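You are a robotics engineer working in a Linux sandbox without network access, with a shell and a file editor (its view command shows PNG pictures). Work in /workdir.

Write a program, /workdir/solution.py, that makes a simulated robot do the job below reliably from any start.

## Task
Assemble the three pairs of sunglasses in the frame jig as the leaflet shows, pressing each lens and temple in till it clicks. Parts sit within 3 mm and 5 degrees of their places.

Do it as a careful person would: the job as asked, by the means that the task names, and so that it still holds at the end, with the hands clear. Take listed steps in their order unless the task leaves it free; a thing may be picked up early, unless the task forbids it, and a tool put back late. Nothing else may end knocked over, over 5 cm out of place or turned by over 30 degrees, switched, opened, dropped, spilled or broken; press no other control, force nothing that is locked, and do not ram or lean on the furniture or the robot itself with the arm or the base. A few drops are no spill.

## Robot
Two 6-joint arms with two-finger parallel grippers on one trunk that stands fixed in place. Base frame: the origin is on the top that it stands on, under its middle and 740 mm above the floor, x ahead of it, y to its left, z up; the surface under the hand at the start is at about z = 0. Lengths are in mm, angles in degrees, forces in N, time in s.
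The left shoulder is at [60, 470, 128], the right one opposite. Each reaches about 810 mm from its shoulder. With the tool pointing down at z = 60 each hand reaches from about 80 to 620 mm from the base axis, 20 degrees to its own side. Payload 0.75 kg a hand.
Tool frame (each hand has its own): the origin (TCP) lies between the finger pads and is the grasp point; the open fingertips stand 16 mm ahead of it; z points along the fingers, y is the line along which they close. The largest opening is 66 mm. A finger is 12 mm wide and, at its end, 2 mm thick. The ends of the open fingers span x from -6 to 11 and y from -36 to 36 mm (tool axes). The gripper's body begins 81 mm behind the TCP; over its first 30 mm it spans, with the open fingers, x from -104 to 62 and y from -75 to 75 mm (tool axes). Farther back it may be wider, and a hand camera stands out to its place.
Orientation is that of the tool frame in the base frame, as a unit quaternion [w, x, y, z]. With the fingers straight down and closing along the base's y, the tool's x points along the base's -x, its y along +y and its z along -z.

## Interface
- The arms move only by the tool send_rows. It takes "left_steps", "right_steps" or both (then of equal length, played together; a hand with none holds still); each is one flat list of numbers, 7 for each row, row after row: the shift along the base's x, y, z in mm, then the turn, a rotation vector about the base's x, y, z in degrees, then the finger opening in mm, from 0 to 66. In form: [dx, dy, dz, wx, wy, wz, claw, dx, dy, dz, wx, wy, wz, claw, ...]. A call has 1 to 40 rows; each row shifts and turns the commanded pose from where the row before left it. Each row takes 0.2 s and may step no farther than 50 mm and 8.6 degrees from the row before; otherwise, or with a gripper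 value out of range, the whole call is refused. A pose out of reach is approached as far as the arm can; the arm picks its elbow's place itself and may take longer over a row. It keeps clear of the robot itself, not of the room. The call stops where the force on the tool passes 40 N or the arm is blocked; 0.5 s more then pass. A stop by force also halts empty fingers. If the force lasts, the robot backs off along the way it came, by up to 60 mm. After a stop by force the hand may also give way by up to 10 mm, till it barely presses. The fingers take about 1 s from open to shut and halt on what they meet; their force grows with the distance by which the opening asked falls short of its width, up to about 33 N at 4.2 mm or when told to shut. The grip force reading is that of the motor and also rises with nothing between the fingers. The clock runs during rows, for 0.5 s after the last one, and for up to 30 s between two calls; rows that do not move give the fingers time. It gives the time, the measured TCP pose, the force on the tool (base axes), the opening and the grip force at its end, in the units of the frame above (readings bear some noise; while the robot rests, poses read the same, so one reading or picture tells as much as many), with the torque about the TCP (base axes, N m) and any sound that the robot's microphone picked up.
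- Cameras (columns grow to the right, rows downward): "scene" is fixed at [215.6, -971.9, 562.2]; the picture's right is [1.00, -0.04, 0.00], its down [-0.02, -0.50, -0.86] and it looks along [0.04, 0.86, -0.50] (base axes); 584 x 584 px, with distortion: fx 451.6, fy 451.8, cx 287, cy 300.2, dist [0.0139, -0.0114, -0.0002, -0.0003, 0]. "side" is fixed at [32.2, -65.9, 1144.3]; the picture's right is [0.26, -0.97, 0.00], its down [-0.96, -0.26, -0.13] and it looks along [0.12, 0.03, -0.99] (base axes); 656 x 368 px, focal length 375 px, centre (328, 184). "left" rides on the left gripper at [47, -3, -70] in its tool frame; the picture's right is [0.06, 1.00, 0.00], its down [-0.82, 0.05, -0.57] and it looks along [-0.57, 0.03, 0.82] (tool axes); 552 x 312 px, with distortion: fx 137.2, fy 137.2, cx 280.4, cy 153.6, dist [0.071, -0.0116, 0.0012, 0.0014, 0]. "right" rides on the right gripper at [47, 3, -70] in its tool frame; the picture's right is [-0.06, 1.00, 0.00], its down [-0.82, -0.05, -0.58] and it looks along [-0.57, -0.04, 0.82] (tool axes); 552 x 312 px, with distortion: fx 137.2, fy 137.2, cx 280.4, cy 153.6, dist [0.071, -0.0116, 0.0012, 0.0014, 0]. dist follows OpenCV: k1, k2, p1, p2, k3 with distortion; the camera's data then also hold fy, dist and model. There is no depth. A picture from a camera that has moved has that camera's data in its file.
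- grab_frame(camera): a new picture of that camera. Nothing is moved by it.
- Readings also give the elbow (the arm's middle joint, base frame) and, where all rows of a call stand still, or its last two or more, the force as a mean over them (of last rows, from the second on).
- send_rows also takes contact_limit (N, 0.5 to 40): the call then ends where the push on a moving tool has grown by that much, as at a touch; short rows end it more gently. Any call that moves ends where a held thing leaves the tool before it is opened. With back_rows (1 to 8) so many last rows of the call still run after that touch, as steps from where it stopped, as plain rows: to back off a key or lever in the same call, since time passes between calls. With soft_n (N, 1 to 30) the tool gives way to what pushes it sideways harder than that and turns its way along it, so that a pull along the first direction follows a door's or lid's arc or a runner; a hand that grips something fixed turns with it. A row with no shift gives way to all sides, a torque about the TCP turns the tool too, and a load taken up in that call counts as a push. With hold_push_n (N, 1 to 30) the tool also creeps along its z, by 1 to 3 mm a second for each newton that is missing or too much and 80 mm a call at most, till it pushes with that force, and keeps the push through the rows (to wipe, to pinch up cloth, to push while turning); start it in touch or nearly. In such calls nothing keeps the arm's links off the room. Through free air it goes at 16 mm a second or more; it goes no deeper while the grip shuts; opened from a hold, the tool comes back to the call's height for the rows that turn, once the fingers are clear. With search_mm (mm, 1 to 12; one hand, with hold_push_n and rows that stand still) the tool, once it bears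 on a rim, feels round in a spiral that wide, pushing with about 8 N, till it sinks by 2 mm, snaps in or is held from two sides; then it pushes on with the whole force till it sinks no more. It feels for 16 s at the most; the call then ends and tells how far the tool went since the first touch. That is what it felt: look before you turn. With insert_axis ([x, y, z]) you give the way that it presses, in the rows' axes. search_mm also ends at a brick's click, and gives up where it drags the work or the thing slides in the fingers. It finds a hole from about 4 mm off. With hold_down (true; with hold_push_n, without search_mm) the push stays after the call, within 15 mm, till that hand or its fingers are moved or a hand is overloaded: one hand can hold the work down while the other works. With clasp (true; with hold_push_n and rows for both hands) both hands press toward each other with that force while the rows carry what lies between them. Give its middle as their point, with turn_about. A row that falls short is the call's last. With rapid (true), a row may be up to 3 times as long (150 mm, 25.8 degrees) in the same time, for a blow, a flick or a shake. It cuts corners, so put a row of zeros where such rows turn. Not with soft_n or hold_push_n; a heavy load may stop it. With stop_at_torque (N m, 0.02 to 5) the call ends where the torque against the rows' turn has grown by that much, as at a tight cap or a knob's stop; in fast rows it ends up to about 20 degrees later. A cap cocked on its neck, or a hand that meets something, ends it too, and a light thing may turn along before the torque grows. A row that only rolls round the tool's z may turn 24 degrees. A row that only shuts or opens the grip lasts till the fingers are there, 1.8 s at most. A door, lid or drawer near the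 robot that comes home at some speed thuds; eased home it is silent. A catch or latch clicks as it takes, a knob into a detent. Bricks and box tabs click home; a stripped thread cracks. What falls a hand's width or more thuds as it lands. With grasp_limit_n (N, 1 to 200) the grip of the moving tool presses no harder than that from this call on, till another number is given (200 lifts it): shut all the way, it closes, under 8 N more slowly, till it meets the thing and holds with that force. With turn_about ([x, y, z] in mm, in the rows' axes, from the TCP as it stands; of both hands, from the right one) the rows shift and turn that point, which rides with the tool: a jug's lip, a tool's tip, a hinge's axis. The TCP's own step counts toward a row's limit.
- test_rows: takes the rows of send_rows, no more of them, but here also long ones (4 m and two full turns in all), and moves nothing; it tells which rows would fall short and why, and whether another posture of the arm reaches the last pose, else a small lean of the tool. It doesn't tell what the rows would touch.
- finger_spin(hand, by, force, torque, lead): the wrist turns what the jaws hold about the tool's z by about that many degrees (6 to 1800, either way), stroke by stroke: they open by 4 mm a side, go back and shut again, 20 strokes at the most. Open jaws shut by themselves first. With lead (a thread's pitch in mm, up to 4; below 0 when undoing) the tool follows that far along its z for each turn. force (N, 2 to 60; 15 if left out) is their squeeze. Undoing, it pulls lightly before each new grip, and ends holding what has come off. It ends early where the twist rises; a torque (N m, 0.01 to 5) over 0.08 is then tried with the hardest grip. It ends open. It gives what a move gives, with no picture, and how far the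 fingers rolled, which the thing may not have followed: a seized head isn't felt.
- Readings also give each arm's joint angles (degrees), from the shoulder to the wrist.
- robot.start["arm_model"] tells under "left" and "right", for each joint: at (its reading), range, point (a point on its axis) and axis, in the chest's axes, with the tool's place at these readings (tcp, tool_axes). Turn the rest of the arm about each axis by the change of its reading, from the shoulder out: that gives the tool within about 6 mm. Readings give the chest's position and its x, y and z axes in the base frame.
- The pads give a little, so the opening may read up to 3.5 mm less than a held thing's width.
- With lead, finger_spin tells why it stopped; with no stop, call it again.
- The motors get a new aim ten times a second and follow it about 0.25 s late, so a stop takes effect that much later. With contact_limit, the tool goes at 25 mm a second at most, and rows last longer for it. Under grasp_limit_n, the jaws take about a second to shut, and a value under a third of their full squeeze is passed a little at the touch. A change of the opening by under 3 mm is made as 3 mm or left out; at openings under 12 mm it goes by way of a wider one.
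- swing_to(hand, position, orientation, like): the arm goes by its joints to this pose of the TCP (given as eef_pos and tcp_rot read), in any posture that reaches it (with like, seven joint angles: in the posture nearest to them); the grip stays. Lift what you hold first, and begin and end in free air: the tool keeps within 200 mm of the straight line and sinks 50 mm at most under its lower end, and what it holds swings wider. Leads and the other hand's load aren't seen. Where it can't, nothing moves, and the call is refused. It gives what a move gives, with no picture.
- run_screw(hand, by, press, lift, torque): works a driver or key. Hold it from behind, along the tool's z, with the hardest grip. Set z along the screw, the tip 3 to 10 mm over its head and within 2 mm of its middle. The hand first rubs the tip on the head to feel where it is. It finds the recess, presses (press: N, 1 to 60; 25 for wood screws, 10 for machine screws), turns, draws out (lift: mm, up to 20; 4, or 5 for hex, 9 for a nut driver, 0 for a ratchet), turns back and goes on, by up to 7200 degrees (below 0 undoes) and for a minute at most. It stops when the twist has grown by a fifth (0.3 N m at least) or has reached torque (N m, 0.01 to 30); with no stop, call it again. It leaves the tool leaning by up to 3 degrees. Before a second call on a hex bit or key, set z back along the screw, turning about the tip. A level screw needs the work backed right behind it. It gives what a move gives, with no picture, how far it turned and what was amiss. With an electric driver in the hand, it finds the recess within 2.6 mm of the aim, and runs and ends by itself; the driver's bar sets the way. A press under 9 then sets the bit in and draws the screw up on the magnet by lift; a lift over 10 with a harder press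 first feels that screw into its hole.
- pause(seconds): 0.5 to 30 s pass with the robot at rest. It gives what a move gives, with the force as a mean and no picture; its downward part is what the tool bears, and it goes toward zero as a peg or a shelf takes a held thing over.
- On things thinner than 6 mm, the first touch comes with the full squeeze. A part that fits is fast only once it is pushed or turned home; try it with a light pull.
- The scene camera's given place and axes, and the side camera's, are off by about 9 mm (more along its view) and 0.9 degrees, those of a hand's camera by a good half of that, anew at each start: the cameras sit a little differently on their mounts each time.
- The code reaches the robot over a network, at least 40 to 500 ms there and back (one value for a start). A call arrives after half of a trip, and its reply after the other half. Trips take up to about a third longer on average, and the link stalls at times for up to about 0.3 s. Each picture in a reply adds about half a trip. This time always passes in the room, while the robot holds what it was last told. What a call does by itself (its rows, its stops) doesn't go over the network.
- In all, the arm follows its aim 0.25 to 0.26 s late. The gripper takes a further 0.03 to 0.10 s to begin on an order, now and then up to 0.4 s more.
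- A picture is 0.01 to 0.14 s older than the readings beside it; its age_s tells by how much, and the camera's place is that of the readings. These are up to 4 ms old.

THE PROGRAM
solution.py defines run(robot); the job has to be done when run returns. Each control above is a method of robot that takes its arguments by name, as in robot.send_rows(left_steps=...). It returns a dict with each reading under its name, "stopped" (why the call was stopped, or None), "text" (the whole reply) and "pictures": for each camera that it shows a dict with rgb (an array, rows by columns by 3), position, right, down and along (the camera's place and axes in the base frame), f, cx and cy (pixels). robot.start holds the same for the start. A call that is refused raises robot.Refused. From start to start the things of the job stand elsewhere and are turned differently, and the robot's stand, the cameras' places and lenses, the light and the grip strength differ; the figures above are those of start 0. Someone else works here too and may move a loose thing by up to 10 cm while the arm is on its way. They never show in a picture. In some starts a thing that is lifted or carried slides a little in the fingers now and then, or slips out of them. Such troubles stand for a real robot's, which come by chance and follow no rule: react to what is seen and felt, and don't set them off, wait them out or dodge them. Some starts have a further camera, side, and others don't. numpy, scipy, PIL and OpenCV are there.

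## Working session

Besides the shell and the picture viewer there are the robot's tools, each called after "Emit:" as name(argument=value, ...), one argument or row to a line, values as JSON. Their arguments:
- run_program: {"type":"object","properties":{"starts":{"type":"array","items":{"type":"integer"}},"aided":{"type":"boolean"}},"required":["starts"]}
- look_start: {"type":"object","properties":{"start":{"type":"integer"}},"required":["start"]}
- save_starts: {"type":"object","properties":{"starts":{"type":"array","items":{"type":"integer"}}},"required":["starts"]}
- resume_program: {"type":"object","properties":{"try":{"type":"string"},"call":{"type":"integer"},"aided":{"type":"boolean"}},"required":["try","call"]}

Start 0 reads:
t: 0.0
left_eef_pos: [345.2, 81.0, 213.7]
left_tcp_rot: [-0.004, 0.001, 1.0, 0.005]
left_force: [0.4, -1.0, 0.6]
left_ft_torque: [0.0, -0.03, 0.0]
left_grip_width: 66.1
left_gripper_force: 0.1
left_joint angles: [53.8, 26.7, 0.0, 54.7, 0.0, 99.3, 53.7]
left_elbow: [171.1, 318.1, 368.9]
right_eef_pos: [355.7, -320.2, 290.9]
right_tcp_rot: [-0.004, -0.001, 1.0, -0.001]
right_force: [0.5, 0.3, -0.1]
right_ft_torque: [-0.04, -0.01, 0.01]
right_grip_width: 66.1
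right_gripper_force: 0.0
right_joint angles: [26.8, -3.9, 0.0, 82.5, 0.1, 101.9, 26.7]
right_elbow: [95.0, -451.9, 431.0]
chest position: [0.0, 0.0, 127.8]
chest axes: [[1.0, -0.0002, 0.0], [0.0002, 1.0, 0.0], [0.0, 0.0, 1.0]]
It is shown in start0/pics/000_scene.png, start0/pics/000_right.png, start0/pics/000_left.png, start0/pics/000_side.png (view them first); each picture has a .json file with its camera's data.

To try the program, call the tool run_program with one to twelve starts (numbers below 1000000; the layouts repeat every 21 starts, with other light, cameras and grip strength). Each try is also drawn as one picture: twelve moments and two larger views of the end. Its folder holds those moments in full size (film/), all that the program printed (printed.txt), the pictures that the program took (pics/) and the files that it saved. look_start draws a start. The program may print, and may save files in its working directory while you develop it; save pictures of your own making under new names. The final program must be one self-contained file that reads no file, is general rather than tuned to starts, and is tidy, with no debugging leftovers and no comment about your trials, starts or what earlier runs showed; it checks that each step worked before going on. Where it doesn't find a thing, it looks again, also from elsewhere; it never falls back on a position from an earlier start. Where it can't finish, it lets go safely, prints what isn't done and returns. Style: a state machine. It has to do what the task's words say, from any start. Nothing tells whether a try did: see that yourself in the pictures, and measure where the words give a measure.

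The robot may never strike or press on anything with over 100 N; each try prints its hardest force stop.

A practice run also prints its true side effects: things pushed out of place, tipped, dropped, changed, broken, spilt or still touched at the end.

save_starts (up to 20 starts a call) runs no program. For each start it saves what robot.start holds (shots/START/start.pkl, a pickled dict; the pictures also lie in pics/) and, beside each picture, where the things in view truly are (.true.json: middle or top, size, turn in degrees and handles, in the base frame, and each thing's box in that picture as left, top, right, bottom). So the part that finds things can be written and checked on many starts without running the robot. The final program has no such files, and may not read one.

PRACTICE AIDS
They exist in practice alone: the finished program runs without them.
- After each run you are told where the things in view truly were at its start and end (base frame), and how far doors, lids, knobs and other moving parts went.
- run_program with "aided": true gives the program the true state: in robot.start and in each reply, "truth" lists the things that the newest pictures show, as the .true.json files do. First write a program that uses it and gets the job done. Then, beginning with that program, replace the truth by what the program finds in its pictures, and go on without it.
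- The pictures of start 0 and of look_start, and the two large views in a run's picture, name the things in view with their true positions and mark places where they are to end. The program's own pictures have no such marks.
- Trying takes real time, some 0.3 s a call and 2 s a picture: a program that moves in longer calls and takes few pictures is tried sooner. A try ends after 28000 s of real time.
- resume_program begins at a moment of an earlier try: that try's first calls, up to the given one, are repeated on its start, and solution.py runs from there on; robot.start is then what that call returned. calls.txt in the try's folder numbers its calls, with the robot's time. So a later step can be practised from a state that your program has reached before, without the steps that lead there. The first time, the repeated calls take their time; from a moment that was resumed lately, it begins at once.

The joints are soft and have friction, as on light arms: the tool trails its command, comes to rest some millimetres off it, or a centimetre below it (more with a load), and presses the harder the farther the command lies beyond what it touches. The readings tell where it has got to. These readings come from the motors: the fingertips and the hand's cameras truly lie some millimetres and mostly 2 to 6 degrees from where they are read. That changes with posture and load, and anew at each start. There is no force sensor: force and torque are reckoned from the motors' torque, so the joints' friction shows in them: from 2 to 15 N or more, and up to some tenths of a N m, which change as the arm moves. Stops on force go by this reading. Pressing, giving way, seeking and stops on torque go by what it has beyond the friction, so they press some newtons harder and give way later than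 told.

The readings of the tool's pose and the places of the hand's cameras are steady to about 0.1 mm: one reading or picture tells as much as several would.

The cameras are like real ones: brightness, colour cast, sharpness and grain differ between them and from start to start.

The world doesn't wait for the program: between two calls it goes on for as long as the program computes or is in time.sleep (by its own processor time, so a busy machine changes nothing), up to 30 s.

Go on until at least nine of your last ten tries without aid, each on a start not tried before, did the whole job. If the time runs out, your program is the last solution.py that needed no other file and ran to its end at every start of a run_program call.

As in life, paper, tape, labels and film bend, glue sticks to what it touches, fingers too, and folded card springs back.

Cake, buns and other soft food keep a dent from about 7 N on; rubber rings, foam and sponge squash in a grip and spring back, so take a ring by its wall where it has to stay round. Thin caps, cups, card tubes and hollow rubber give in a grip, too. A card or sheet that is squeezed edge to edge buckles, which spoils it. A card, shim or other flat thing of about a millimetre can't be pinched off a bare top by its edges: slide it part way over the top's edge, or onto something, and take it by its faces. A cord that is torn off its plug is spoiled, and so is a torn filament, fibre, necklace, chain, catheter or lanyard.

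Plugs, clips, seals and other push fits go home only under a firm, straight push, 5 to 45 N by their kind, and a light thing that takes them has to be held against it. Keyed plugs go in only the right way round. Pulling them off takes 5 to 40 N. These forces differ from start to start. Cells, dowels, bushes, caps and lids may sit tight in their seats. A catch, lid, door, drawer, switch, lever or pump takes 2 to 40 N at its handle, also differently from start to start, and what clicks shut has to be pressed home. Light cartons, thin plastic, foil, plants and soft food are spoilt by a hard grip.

```bash
cd /workdir && ls -laR . | head -100 && nproc && free -g && python3 -c "import numpy, scipy, cv2, PIL; print(numpy.__version__, scipy.__version__, cv2.__version__, PIL.__version__)"
```

```text
.:
total 16
drwxr-xr-x  4 agent agent 4096 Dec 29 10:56 .
drwxr-xr-x 22 root  root  4096 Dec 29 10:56 ..
drwxr-xr-x  2 agent agent 4096 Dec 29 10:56 pics
drwxr-xr-x  3 agent agent 4096 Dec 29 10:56 start0

./pics:
total 8
drwxr-xr-x 2 agent agent 4096 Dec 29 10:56 .
drwxr-xr-x 4 agent agent 4096 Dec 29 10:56 ..

./start0:
total 12
drwxr-xr-x 3 agent agent 4096 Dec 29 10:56 .
drwxr-xr-x 4 agent agent 4096 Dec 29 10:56 ..
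drwxr-xr-x 2 agent agent 4096 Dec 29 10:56 pics

./start0/pics:
total 1348
drwxr-xr-x 2 agent agent   4096 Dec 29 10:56 .
drwxr-xr-x 3 agent agent   4096 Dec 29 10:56 ..
-rw-r--r-- 1 agent agent    270 Jan  1  1970 000_left.json
-rw-r--r-- 1 agent agent 274658 Jan  1  1970 000_left.png
-rw-r--r-- 1 agent agent    274 Jan  1  1970 000_right.json
-rw-r--r-- 1 agent agent 262093 Jan  1  1970 000_right.png
-rw-r--r-- 1 agent agent    275 Jan  1  1970 000_scene.json
-rw-r--r-- 1 agent agent 417320 Jan  1  1970 000_scene.png
-rw-r--r-- 1 agent agent    195 Jan  1  1970 000_side.json
-rw-r--r-- 1 agent agent 396529 Jan  1  1970 000_side.png
2
               total        used        free      shared  buff/cache   available
Mem:               3           0           3           0           0           3
Swap:              0           0           0
2.3.5 1.16.1 4.12.0 12.3.0
```

View /workdir/start0/pics/000_scene.png

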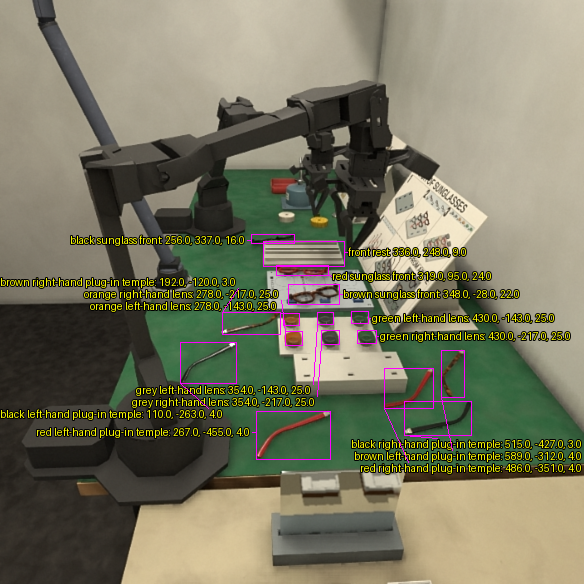

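View /workdir/start0/pics/000_right.png

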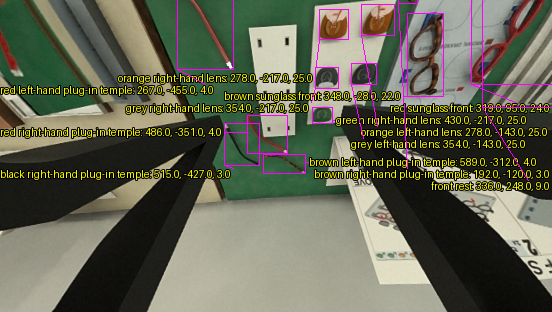

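View /workdir/start0/pics/000_left.png

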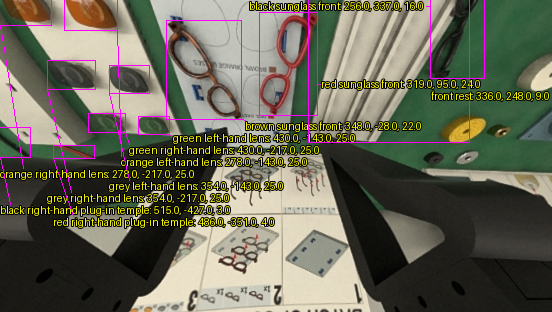

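View /workdir/start0/pics/000_side.png

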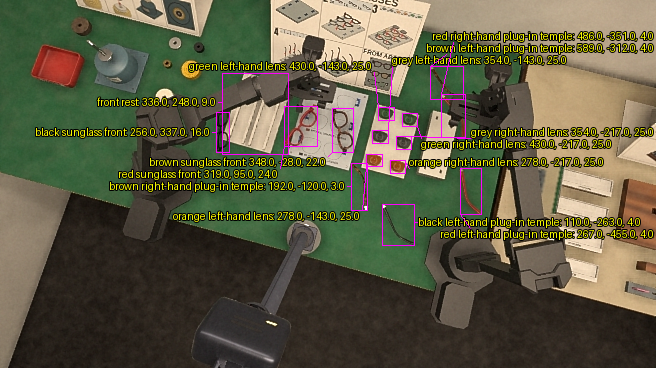

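Emit:
save_starts(
  starts=[0,1,2,3,4,5,6,7,8,9,10,11,12,13,14,15,16,17,18,19],
)

```text
shots/0: start.pkl, pics/000_scene.true.json, pics/000_right.true.json, pics/000_left.true.json, pics/000_side.true.json
shots/1: start.pkl, pics/000_scene.true.json, pics/000_right.true.json, pics/000_left.true.json, pics/000_side.true.json
shots/2: start.pkl, pics/000_scene.true.json, pics/000_right.true.json, pics/000_left.true.json, pics/000_side.true.json
shots/3: start.pkl, pics/000_scene.true.json, pics/000_right.true.json, pics/000_left.true.json, pics/000_side.true.json
shots/4: start.pkl, pics/000_scene.true.json, pics/000_right.true.json, pics/000_left.true.json, pics/000_side.true.json
shots/5: start.pkl, pics/000_scene.true.json, pics/000_right.true.json, pics/000_left.true.json, pics/000_side.true.json
shots/6: start.pkl, pics/000_scene.true.json, pics/000_right.true.json, pics/000_left.true.json, pics/000_side.true.json
shots/7: start.pkl, pics/000_scene.true.json, pics/000_right.true.json, pics/000_left.true.json, pics/000_side.true.json
shots/8: start.pkl, pics/000_scene.true.json, pics/000_right.true.json, pics/000_left.true.json, pics/000_side.true.json
shots/9: start.pkl, pics/000_scene.true.json, pics/000_right.true.json, pics/000_left.true.json, pics/000_side.true.json
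shots/10: start.pkl, pics/000_scene.true.json, pics/000_right.true.json, pics/000_left.true.json, pics/000_side.true.json
shots/11: start.pkl, pics/000_scene.true.json, pics/000_right.true.json, pics/000_left.true.json, pics/000_side.true.json
shots/12: start.pkl, pics/000_scene.true.json, pics/000_right.true.json, pics/000_left.true.json, pics/000_side.true.json
shots/13: start.pkl, pics/000_scene.true.json, pics/000_right.true.json, pics/000_left.true.json, pics/000_side.true.json
shots/14: start.pkl, pics/000_scene.true.json, pics/000_right.true.json, pics/000_left.true.json, pics/000_side.true.json
shots/15: start.pkl, pics/000_scene.true.json, pics/000_right.true.json, pics/000_left.true.json, pics/000_side.true.json
shots/16: start.pkl, pics/000_scene.true.json, pics/000_right.true.json, pics/000_left.true.json, pics/000_side.true.json
shots/17: start.pkl, pics/000_scene.true.json, pics/000_right.true.json, pics/000_left.true.json, pics/000_side.true.json
shots/18: start.pkl, pics/000_scene.true.json, pics/000_right.true.json, pics/000_left.true.json, pics/000_side.true.json
shots/19: start.pkl, pics/000_scene.true.json, pics/000_right.true.json, pics/000_left.true.json, pics/000_side.true.json
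```

```bash
cd /workdir && cat start0/pics/*.json; ls -R shots | head -40; pip list 2>/dev/null
```

```text
{"position": [297.3, 77.5, 284.1], "right": [-0.0583, 0.9982, 0.0123], "down": [0.8215, 0.041, 0.5687], "along": [0.5671, 0.0433, -0.8225], "f": 137.2, "cx": 280.4, "cy": 153.6, "fy": 137.2, "dist": [0.071, -0.0116, 0.0012, 0.0014, 0], "model": "radial", "age_s": 0.097}{"position": [309.7, -318.1, 360.9], "right": [0.0587, 0.9983, -0.0019], "down": [0.8217, -0.0473, 0.568], "along": [0.5669, -0.0349, -0.8231], "f": 137.2, "cx": 280.4, "cy": 153.6, "fy": 137.2, "dist": [0.071, -0.0116, 0.0012, 0.0014, 0], "model": "radial", "age_s": 0.091}{"position": [215.6, -971.9, 562.2], "right": [0.9992, -0.0411, 0.0], "down": [-0.0206, -0.5016, -0.8649], "along": [0.0355, 0.8641, -0.502], "f": 451.6, "cx": 287.0, "cy": 300.2, "fy": 451.8, "dist": [0.0139, -0.0114, -0.0002, -0.0003, 0], "model": "radial", "age_s": 0.096}{"position": [32.2, -65.9, 1144.3], "right": [0.2593, -0.9658, 0.0], "down": [-0.9578, -0.2571, -0.1288], "along": [0.1244, 0.0334, -0.9917], "f": 374.6, "cx": 328.0, "cy": 184.0, "age_s": 0.084}shots:
0
1
10
11
12
13
14
15
16
17
18
19
2
3
4
5
6
7
8
9

shots/0:
pics
start.pkl

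shots/0/pics:
000_left.json
000_left.png
000_left.true.json
000_right.json
000_right.png
000_right.true.json
000_scene.json
000_scene.png
000_scene.true.json
000_side.json
000_side.png
000_side.true.json
```

```bash
cd /workdir && cat shots/0/pics/000_side.true.json; echo; python3 -c "
import pickle
d=pickle.load(open('shots/0/start.pkl','rb'))
for k,v in d.items():
    if k=='pictures':
        for c,p in v.items(): print(c,{a:(b if a!='rgb' else b.shape) for a,b in p.items()})
    else: print(k,v)
"; ls shots/*/pics/*side.png | wc -l; python3 -m pip list 2>/dev/null; which gcc g++ cc clang; python3 --version; lscpu | head -40
```

```text
{"time_s": 0.0, "things": [{"name": "black sunglass front", "centre": [256.0, 337.0, 16.0], "size": [141.0, 47.0, 12.0], "yaw": 17.0, "tilt": 27, "foot_top_z": [0.0, 32.0], "box": [216, 112, 229, 152]}, {"name": "brown sunglass front", "centre": [348.0, -28.0, 22.0], "size": [141.0, 47.0, 12.0], "yaw": 28.0, "tilt": 3, "foot_top_z": [12.0, 32.0], "box": [332, 108, 353, 152]}, {"name": "red sunglass front", "centre": [319.0, 95.0, 24.0], "size": [141.0, 47.0, 12.0], "yaw": -21.0, "tilt": 13, "foot_top_z": [7.0, 42.0], "box": [284, 106, 317, 146]}, {"name": "green left-hand lens", "centre": [430.0, -143.0, 25.0], "size": [46.0, 36.0, 3.0], "yaw": -90.0, "tilt": 0, "foot_top_z": [23.0, 27.0], "box": [378, 107, 394, 120]}, {"name": "green right-hand lens", "centre": [430.0, -217.0, 25.0], "size": [46.0, 36.0, 3.0], "yaw": -90.0, "tilt": 0, "foot_top_z": [23.0, 27.0], "box": [402, 113, 417, 126]}, {"name": "orange left-hand lens", "centre": [278.0, -143.0, 25.0], "size": [46.0, 36.0, 3.0], "yaw": -90.0, "tilt": 0, "foot_top_z": [23.0, 27.0], "box": [366, 154, 382, 166]}, {"name": "orange right-hand lens", "centre": [278.0, -217.0, 25.0],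 "size": [46.0, 36.0, 3.0], "yaw": -90.0, "tilt": 0, "foot_top_z": [23.0, 27.0], "box": [390, 160, 405, 173]}, {"name": "grey left-hand lens", "centre": [354.0, -143.0, 25.0], "size": [46.0, 36.0, 3.0], "yaw": -90.0, "tilt": 0, "foot_top_z": [23.0, 27.0], "box": [372, 130, 388, 143]}, {"name": "grey right-hand lens", "centre": [354.0, -217.0, 25.0], "size": [46.0, 36.0, 3.0], "yaw": -90.0, "tilt": 0, "foot_top_z": [23.0, 27.0], "box": [396, 136, 411, 149]}, {"name": "black left-hand plug-in temple", "centre": [110.0, -263.0, 4.0], "size": [16.0, 41.0, 147.0], "yaw": -69.0, "tilt": 93, "foot_top_z": [-13.0, 20.0], "box": [382, 204, 414, 245]}, {"name": "black right-hand plug-in temple", "centre": [515.0, -427.0, 3.0], "size": [16.0, 41.0, 147.0], "yaw": -87.0, "tilt": 88, "foot_top_z": [-12.0, 17.0]}, {"name": "brown left-hand plug-in temple", "centre": [589.0, -312.0, 4.0], "size": [16.0, 41.0, 147.0], "yaw": -61.0, "tilt": 93, "foot_top_z": [-13.0, 20.0], "box": [430, 66, 463, 99]}, {"name": "brown right-hand plug-in temple", "centre": [192.0, -120.0, 3.0], "size": [16.0, 41.0, 147.0], "yaw": -80.0, "tilt": 88, "foot_top_z": [-12.0, 17.0], "box": [351, 163, 367, 210]}, {"name": "red left-hand plug-in temple", "centre": [267.0, -455.0, 4.0], "size": [16.0, 41.0, 147.0], "yaw": -86.0, "tilt": 93, "foot_top_z": [-13.0, 20.0], "box": [460, 168, 481, 214]}, {"name": "red right-hand plug-in temple", "centre": [486.0, -351.0, 4.0], "size": [16.0, 41.0, 147.0], "yaw": -19.0, "tilt": 93, "foot_top_z": [-13.0, 20.0], "box": [441, 94, 465, 137]}, {"name": "front rest", "centre": [336.0, 248.0, 9.0], "size": [160.0, 230.0, 18.0], "yaw": -91.0, "tilt": 0, "foot_top_z": [0.0, 18.0], "box": [222, 73, 288, 154]}]}
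stopped None
text t: 0.0
left_eef_pos: [345.2, 81.0, 213.7]
left_tcp_rot: [-0.004, 0.001, 1.0, 0.005]
left_force: [0.4, -1.0, 0.6]
left_ft_torque: [0.0, -0.03, 0.0]
left_grip_width: 66.1
left_gripper_force: 0.1
left_joint angles: [53.8, 26.7, 0.0, 54.7, 0.0, 99.3, 53.7]
left_elbow: [171.1, 318.1, 368.9]
right_eef_pos: [355.7, -320.2, 290.9]
right_tcp_rot: [-0.004, -0.001, 1.0, -0.001]
right_force: [0.5, 0.3, -0.1]
right_ft_torque: [-0.04, -0.01, 0.01]
right_grip_width: 66.1
right_gripper_force: 0.0
right_joint angles: [26.8, -3.9, 0.0, 82.5, 0.1, 101.9, 26.7]
right_elbow: [95.0, -451.9, 431.0]
chest position: [0.0, 0.0, 127.8]
chest axes: [[1.0, -0.0002, 0.0], [0.0002, 1.0, 0.0], [0.0, 0.0, 1.0]]
t 0.0
left_eef_pos [345.2, 81.0, 213.7]
left_tcp_rot [-0.004, 0.001, 1.0, 0.005]
left_force [0.4, -1.0, 0.6]
left_ft_torque [0.0, -0.03, 0.0]
left_grip_width 66.1
left_gripper_force 0.1
left_joint angles [53.8, 26.7, 0.0, 54.7, 0.0, 99.3, 53.7]
left_elbow [171.1, 318.1, 368.9]
right_eef_pos [355.7, -320.2, 290.9]
right_tcp_rot [-0.004, -0.001, 1.0, -0.001]
right_force [0.5, 0.3, -0.1]
right_ft_torque [-0.04, -0.01, 0.01]
right_grip_width 66.1
right_gripper_force 0.0
right_joint angles [26.8, -3.9, 0.0, 82.5, 0.1, 101.9, 26.7]
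right_elbow [95.0, -451.9, 431.0]
chest position [0.0, 0.0, 127.8]
chest axes [[1.0, -0.0002, 0.0], [0.0002, 1.0, 0.0], [0.0, 0.0, 1.0]]
scene {'position': array([ 215.6, -971.9,  562.2]), 'right': array([ 0.9992, -0.0411,  0.    ]), 'down': array([-0.0206, -0.5016, -0.8649]), 'along': array([ 0.0355,  0.8641, -0.502 ]), 'f': 451.6, 'cx': 287.0, 'cy': 300.2, 'fy': 451.8, 'dist': array([ 0.0139, -0.0114, -0.0002, -0.0003,  0.    ]), 'model': 'radial', 'age_s': 0.096, 'rgb': (584, 584, 3)}
right {'position': array([ 309.7, -318.1,  360.9]), 'right': array([ 0.0587,  0.9983, -0.0019]), 'down': array([ 0.8217, -0.0473,  0.568 ]), 'along': array([ 0.5669, -0.0349, -0.8231]), 'f': 137.2, 'cx': 280.4, 'cy': 153.6, 'fy': 137.2, 'dist': array([ 0.071 , -0.0116,  0.0012,  0.0014,  0.    ]), 'model': 'radial', 'age_s': 0.091, 'rgb': (312, 552, 3)}
left {'position': array([297.3,  77.5, 284.1]), 'right': array([-0.0583,  0.9982,  0.0123]), 'down': array([0.8215, 0.041 , 0.5687]), 'along': array([ 0.5671,  0.0433, -0.8225]), 'f': 137.2, 'cx': 280.4, 'cy': 153.6, 'fy': 137.2, 'dist': array([ 0.071 , -0.0116,  0.0012,  0.0014,  0.    ]), 'model': 'radial', 'age_s': 0.097, 'rgb': (312, 552, 3)}
side {'position': array([  32.2,  -65.9, 1144.3]), 'right': array([ 0.2593, -0.9658,  0.    ]), 'down': array([-0.9578, -0.2571, -0.1288]), 'along': array([ 0.1244,  0.0334, -0.9917]), 'f': 374.6, 'cx': 328.0, 'cy': 184.0, 'age_s': 0.084, 'rgb': (368, 656, 3)}
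arm_model {'left': {'at': [53.76, 26.75, 0.0, 54.74, 0.04, 99.3, 53.65], 'range': [[-175.0, 175.0], [-104.0, 70.0], [0.0, 0.0], [2.0, 178.0], [-175.0, 175.0], [-105.0, 126.0], [-175.0, 175.0]], 'point': [[60.0, 470.0, -48.0], [60.0, 470.0, 0.0], [60.0, 470.0, 0.0], [171.3, 318.2, 241.1], [288.2, 158.7, 270.7], [346.7, 78.9, 285.6], [345.8, 80.1, 180.8]], 'axis': [[0.0, 0.0, -1.0], [0.8065, 0.5912, 0.0], [0.0, 0.0, 0.0], [0.8065, 0.5912, 0.0], [-0.5847, 0.7976, -0.1481], [0.8066, 0.5911, -0.0006], [0.0086, -0.0107, 0.9999]], 'slides': [False, False, False, False, False, False, False], 'tcp': [345.0, 81.1, 85.8], 'tool_axes': [[-1.0, 0.0011, 0.0078], [0.0012, 0.9999, 0.0107], [-0.0078, 0.0107, -0.9999]]}, 'right': {'at': [26.81, -3.88, 0.0, 82.47, 0.11, 101.93, 26.7], 'range': [[-175.0, 175.0], [-104.0, 70.0], [0.0, 0.0], [2.0, 178.0], [-175.0, 175.0], [-105.0, 126.0], [-175.0, 175.0]], 'point': [[60.0, -470.0, -48.0], [60.0, -470.0, 0.0], [60.0, -470.0, 0.0], [94.9, -452.3, 303.4], [269.9, -363.9, 342.9], [357.4, -319.7, 362.7], [356.5, -320.0, 257.9]], 'axis': [[0.0, 0.0, 1.0], [-0.451, 0.8925, 0.0], [0.0, 0.0, 0.0], [-0.451, 0.8925, 0.0], [0.8749, 0.4421, 0.1977], [-0.4513, 0.8924, 0.0018], [-0.009, -0.0025, -1.0]], 'slides': [False, False, False, False, False, False, False], 'tcp': [355.7, -320.2, 162.9], 'tool_axes': [[-1.0, -0.0014, 0.0082], [-0.0014, 1.0, -0.0025], [-0.0082, -0.0025, -1.0]]}}
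20
Python 3.13.15which: no gcc in (/usr/local/sbin:/usr/local/bin:/usr/sbin:/usr/bin:/sbin:/bin)
which: no g++ in (/usr/local/sbin:/usr/local/bin:/usr/sbin:/usr/bin:/sbin:/bin)
which: no cc in (/usr/local/sbin:/usr/local/bin:/usr/sbin:/usr/bin:/sbin:/bin)
which: no clang in (/usr/local/sbin:/usr/local/bin:/usr/sbin:/usr/bin:/sbin:/bin)
bash: lscpu: command not found
```

```bash
cd /workdir && mkdir -p v && python3 -c "
import cv2,numpy as np
for c in ['scene','side','left','right']:
    im=cv2.imread(f'shots/0/pics/000_{c}.png')
    s=2 if c=='scene' else 3
    cv2.imwrite(f'v/s0_{c}.png',cv2.resize(im,None,fx=s,fy=s,interpolation=cv2.INTER_CUBIC))
"
```

```text
(no output)
```

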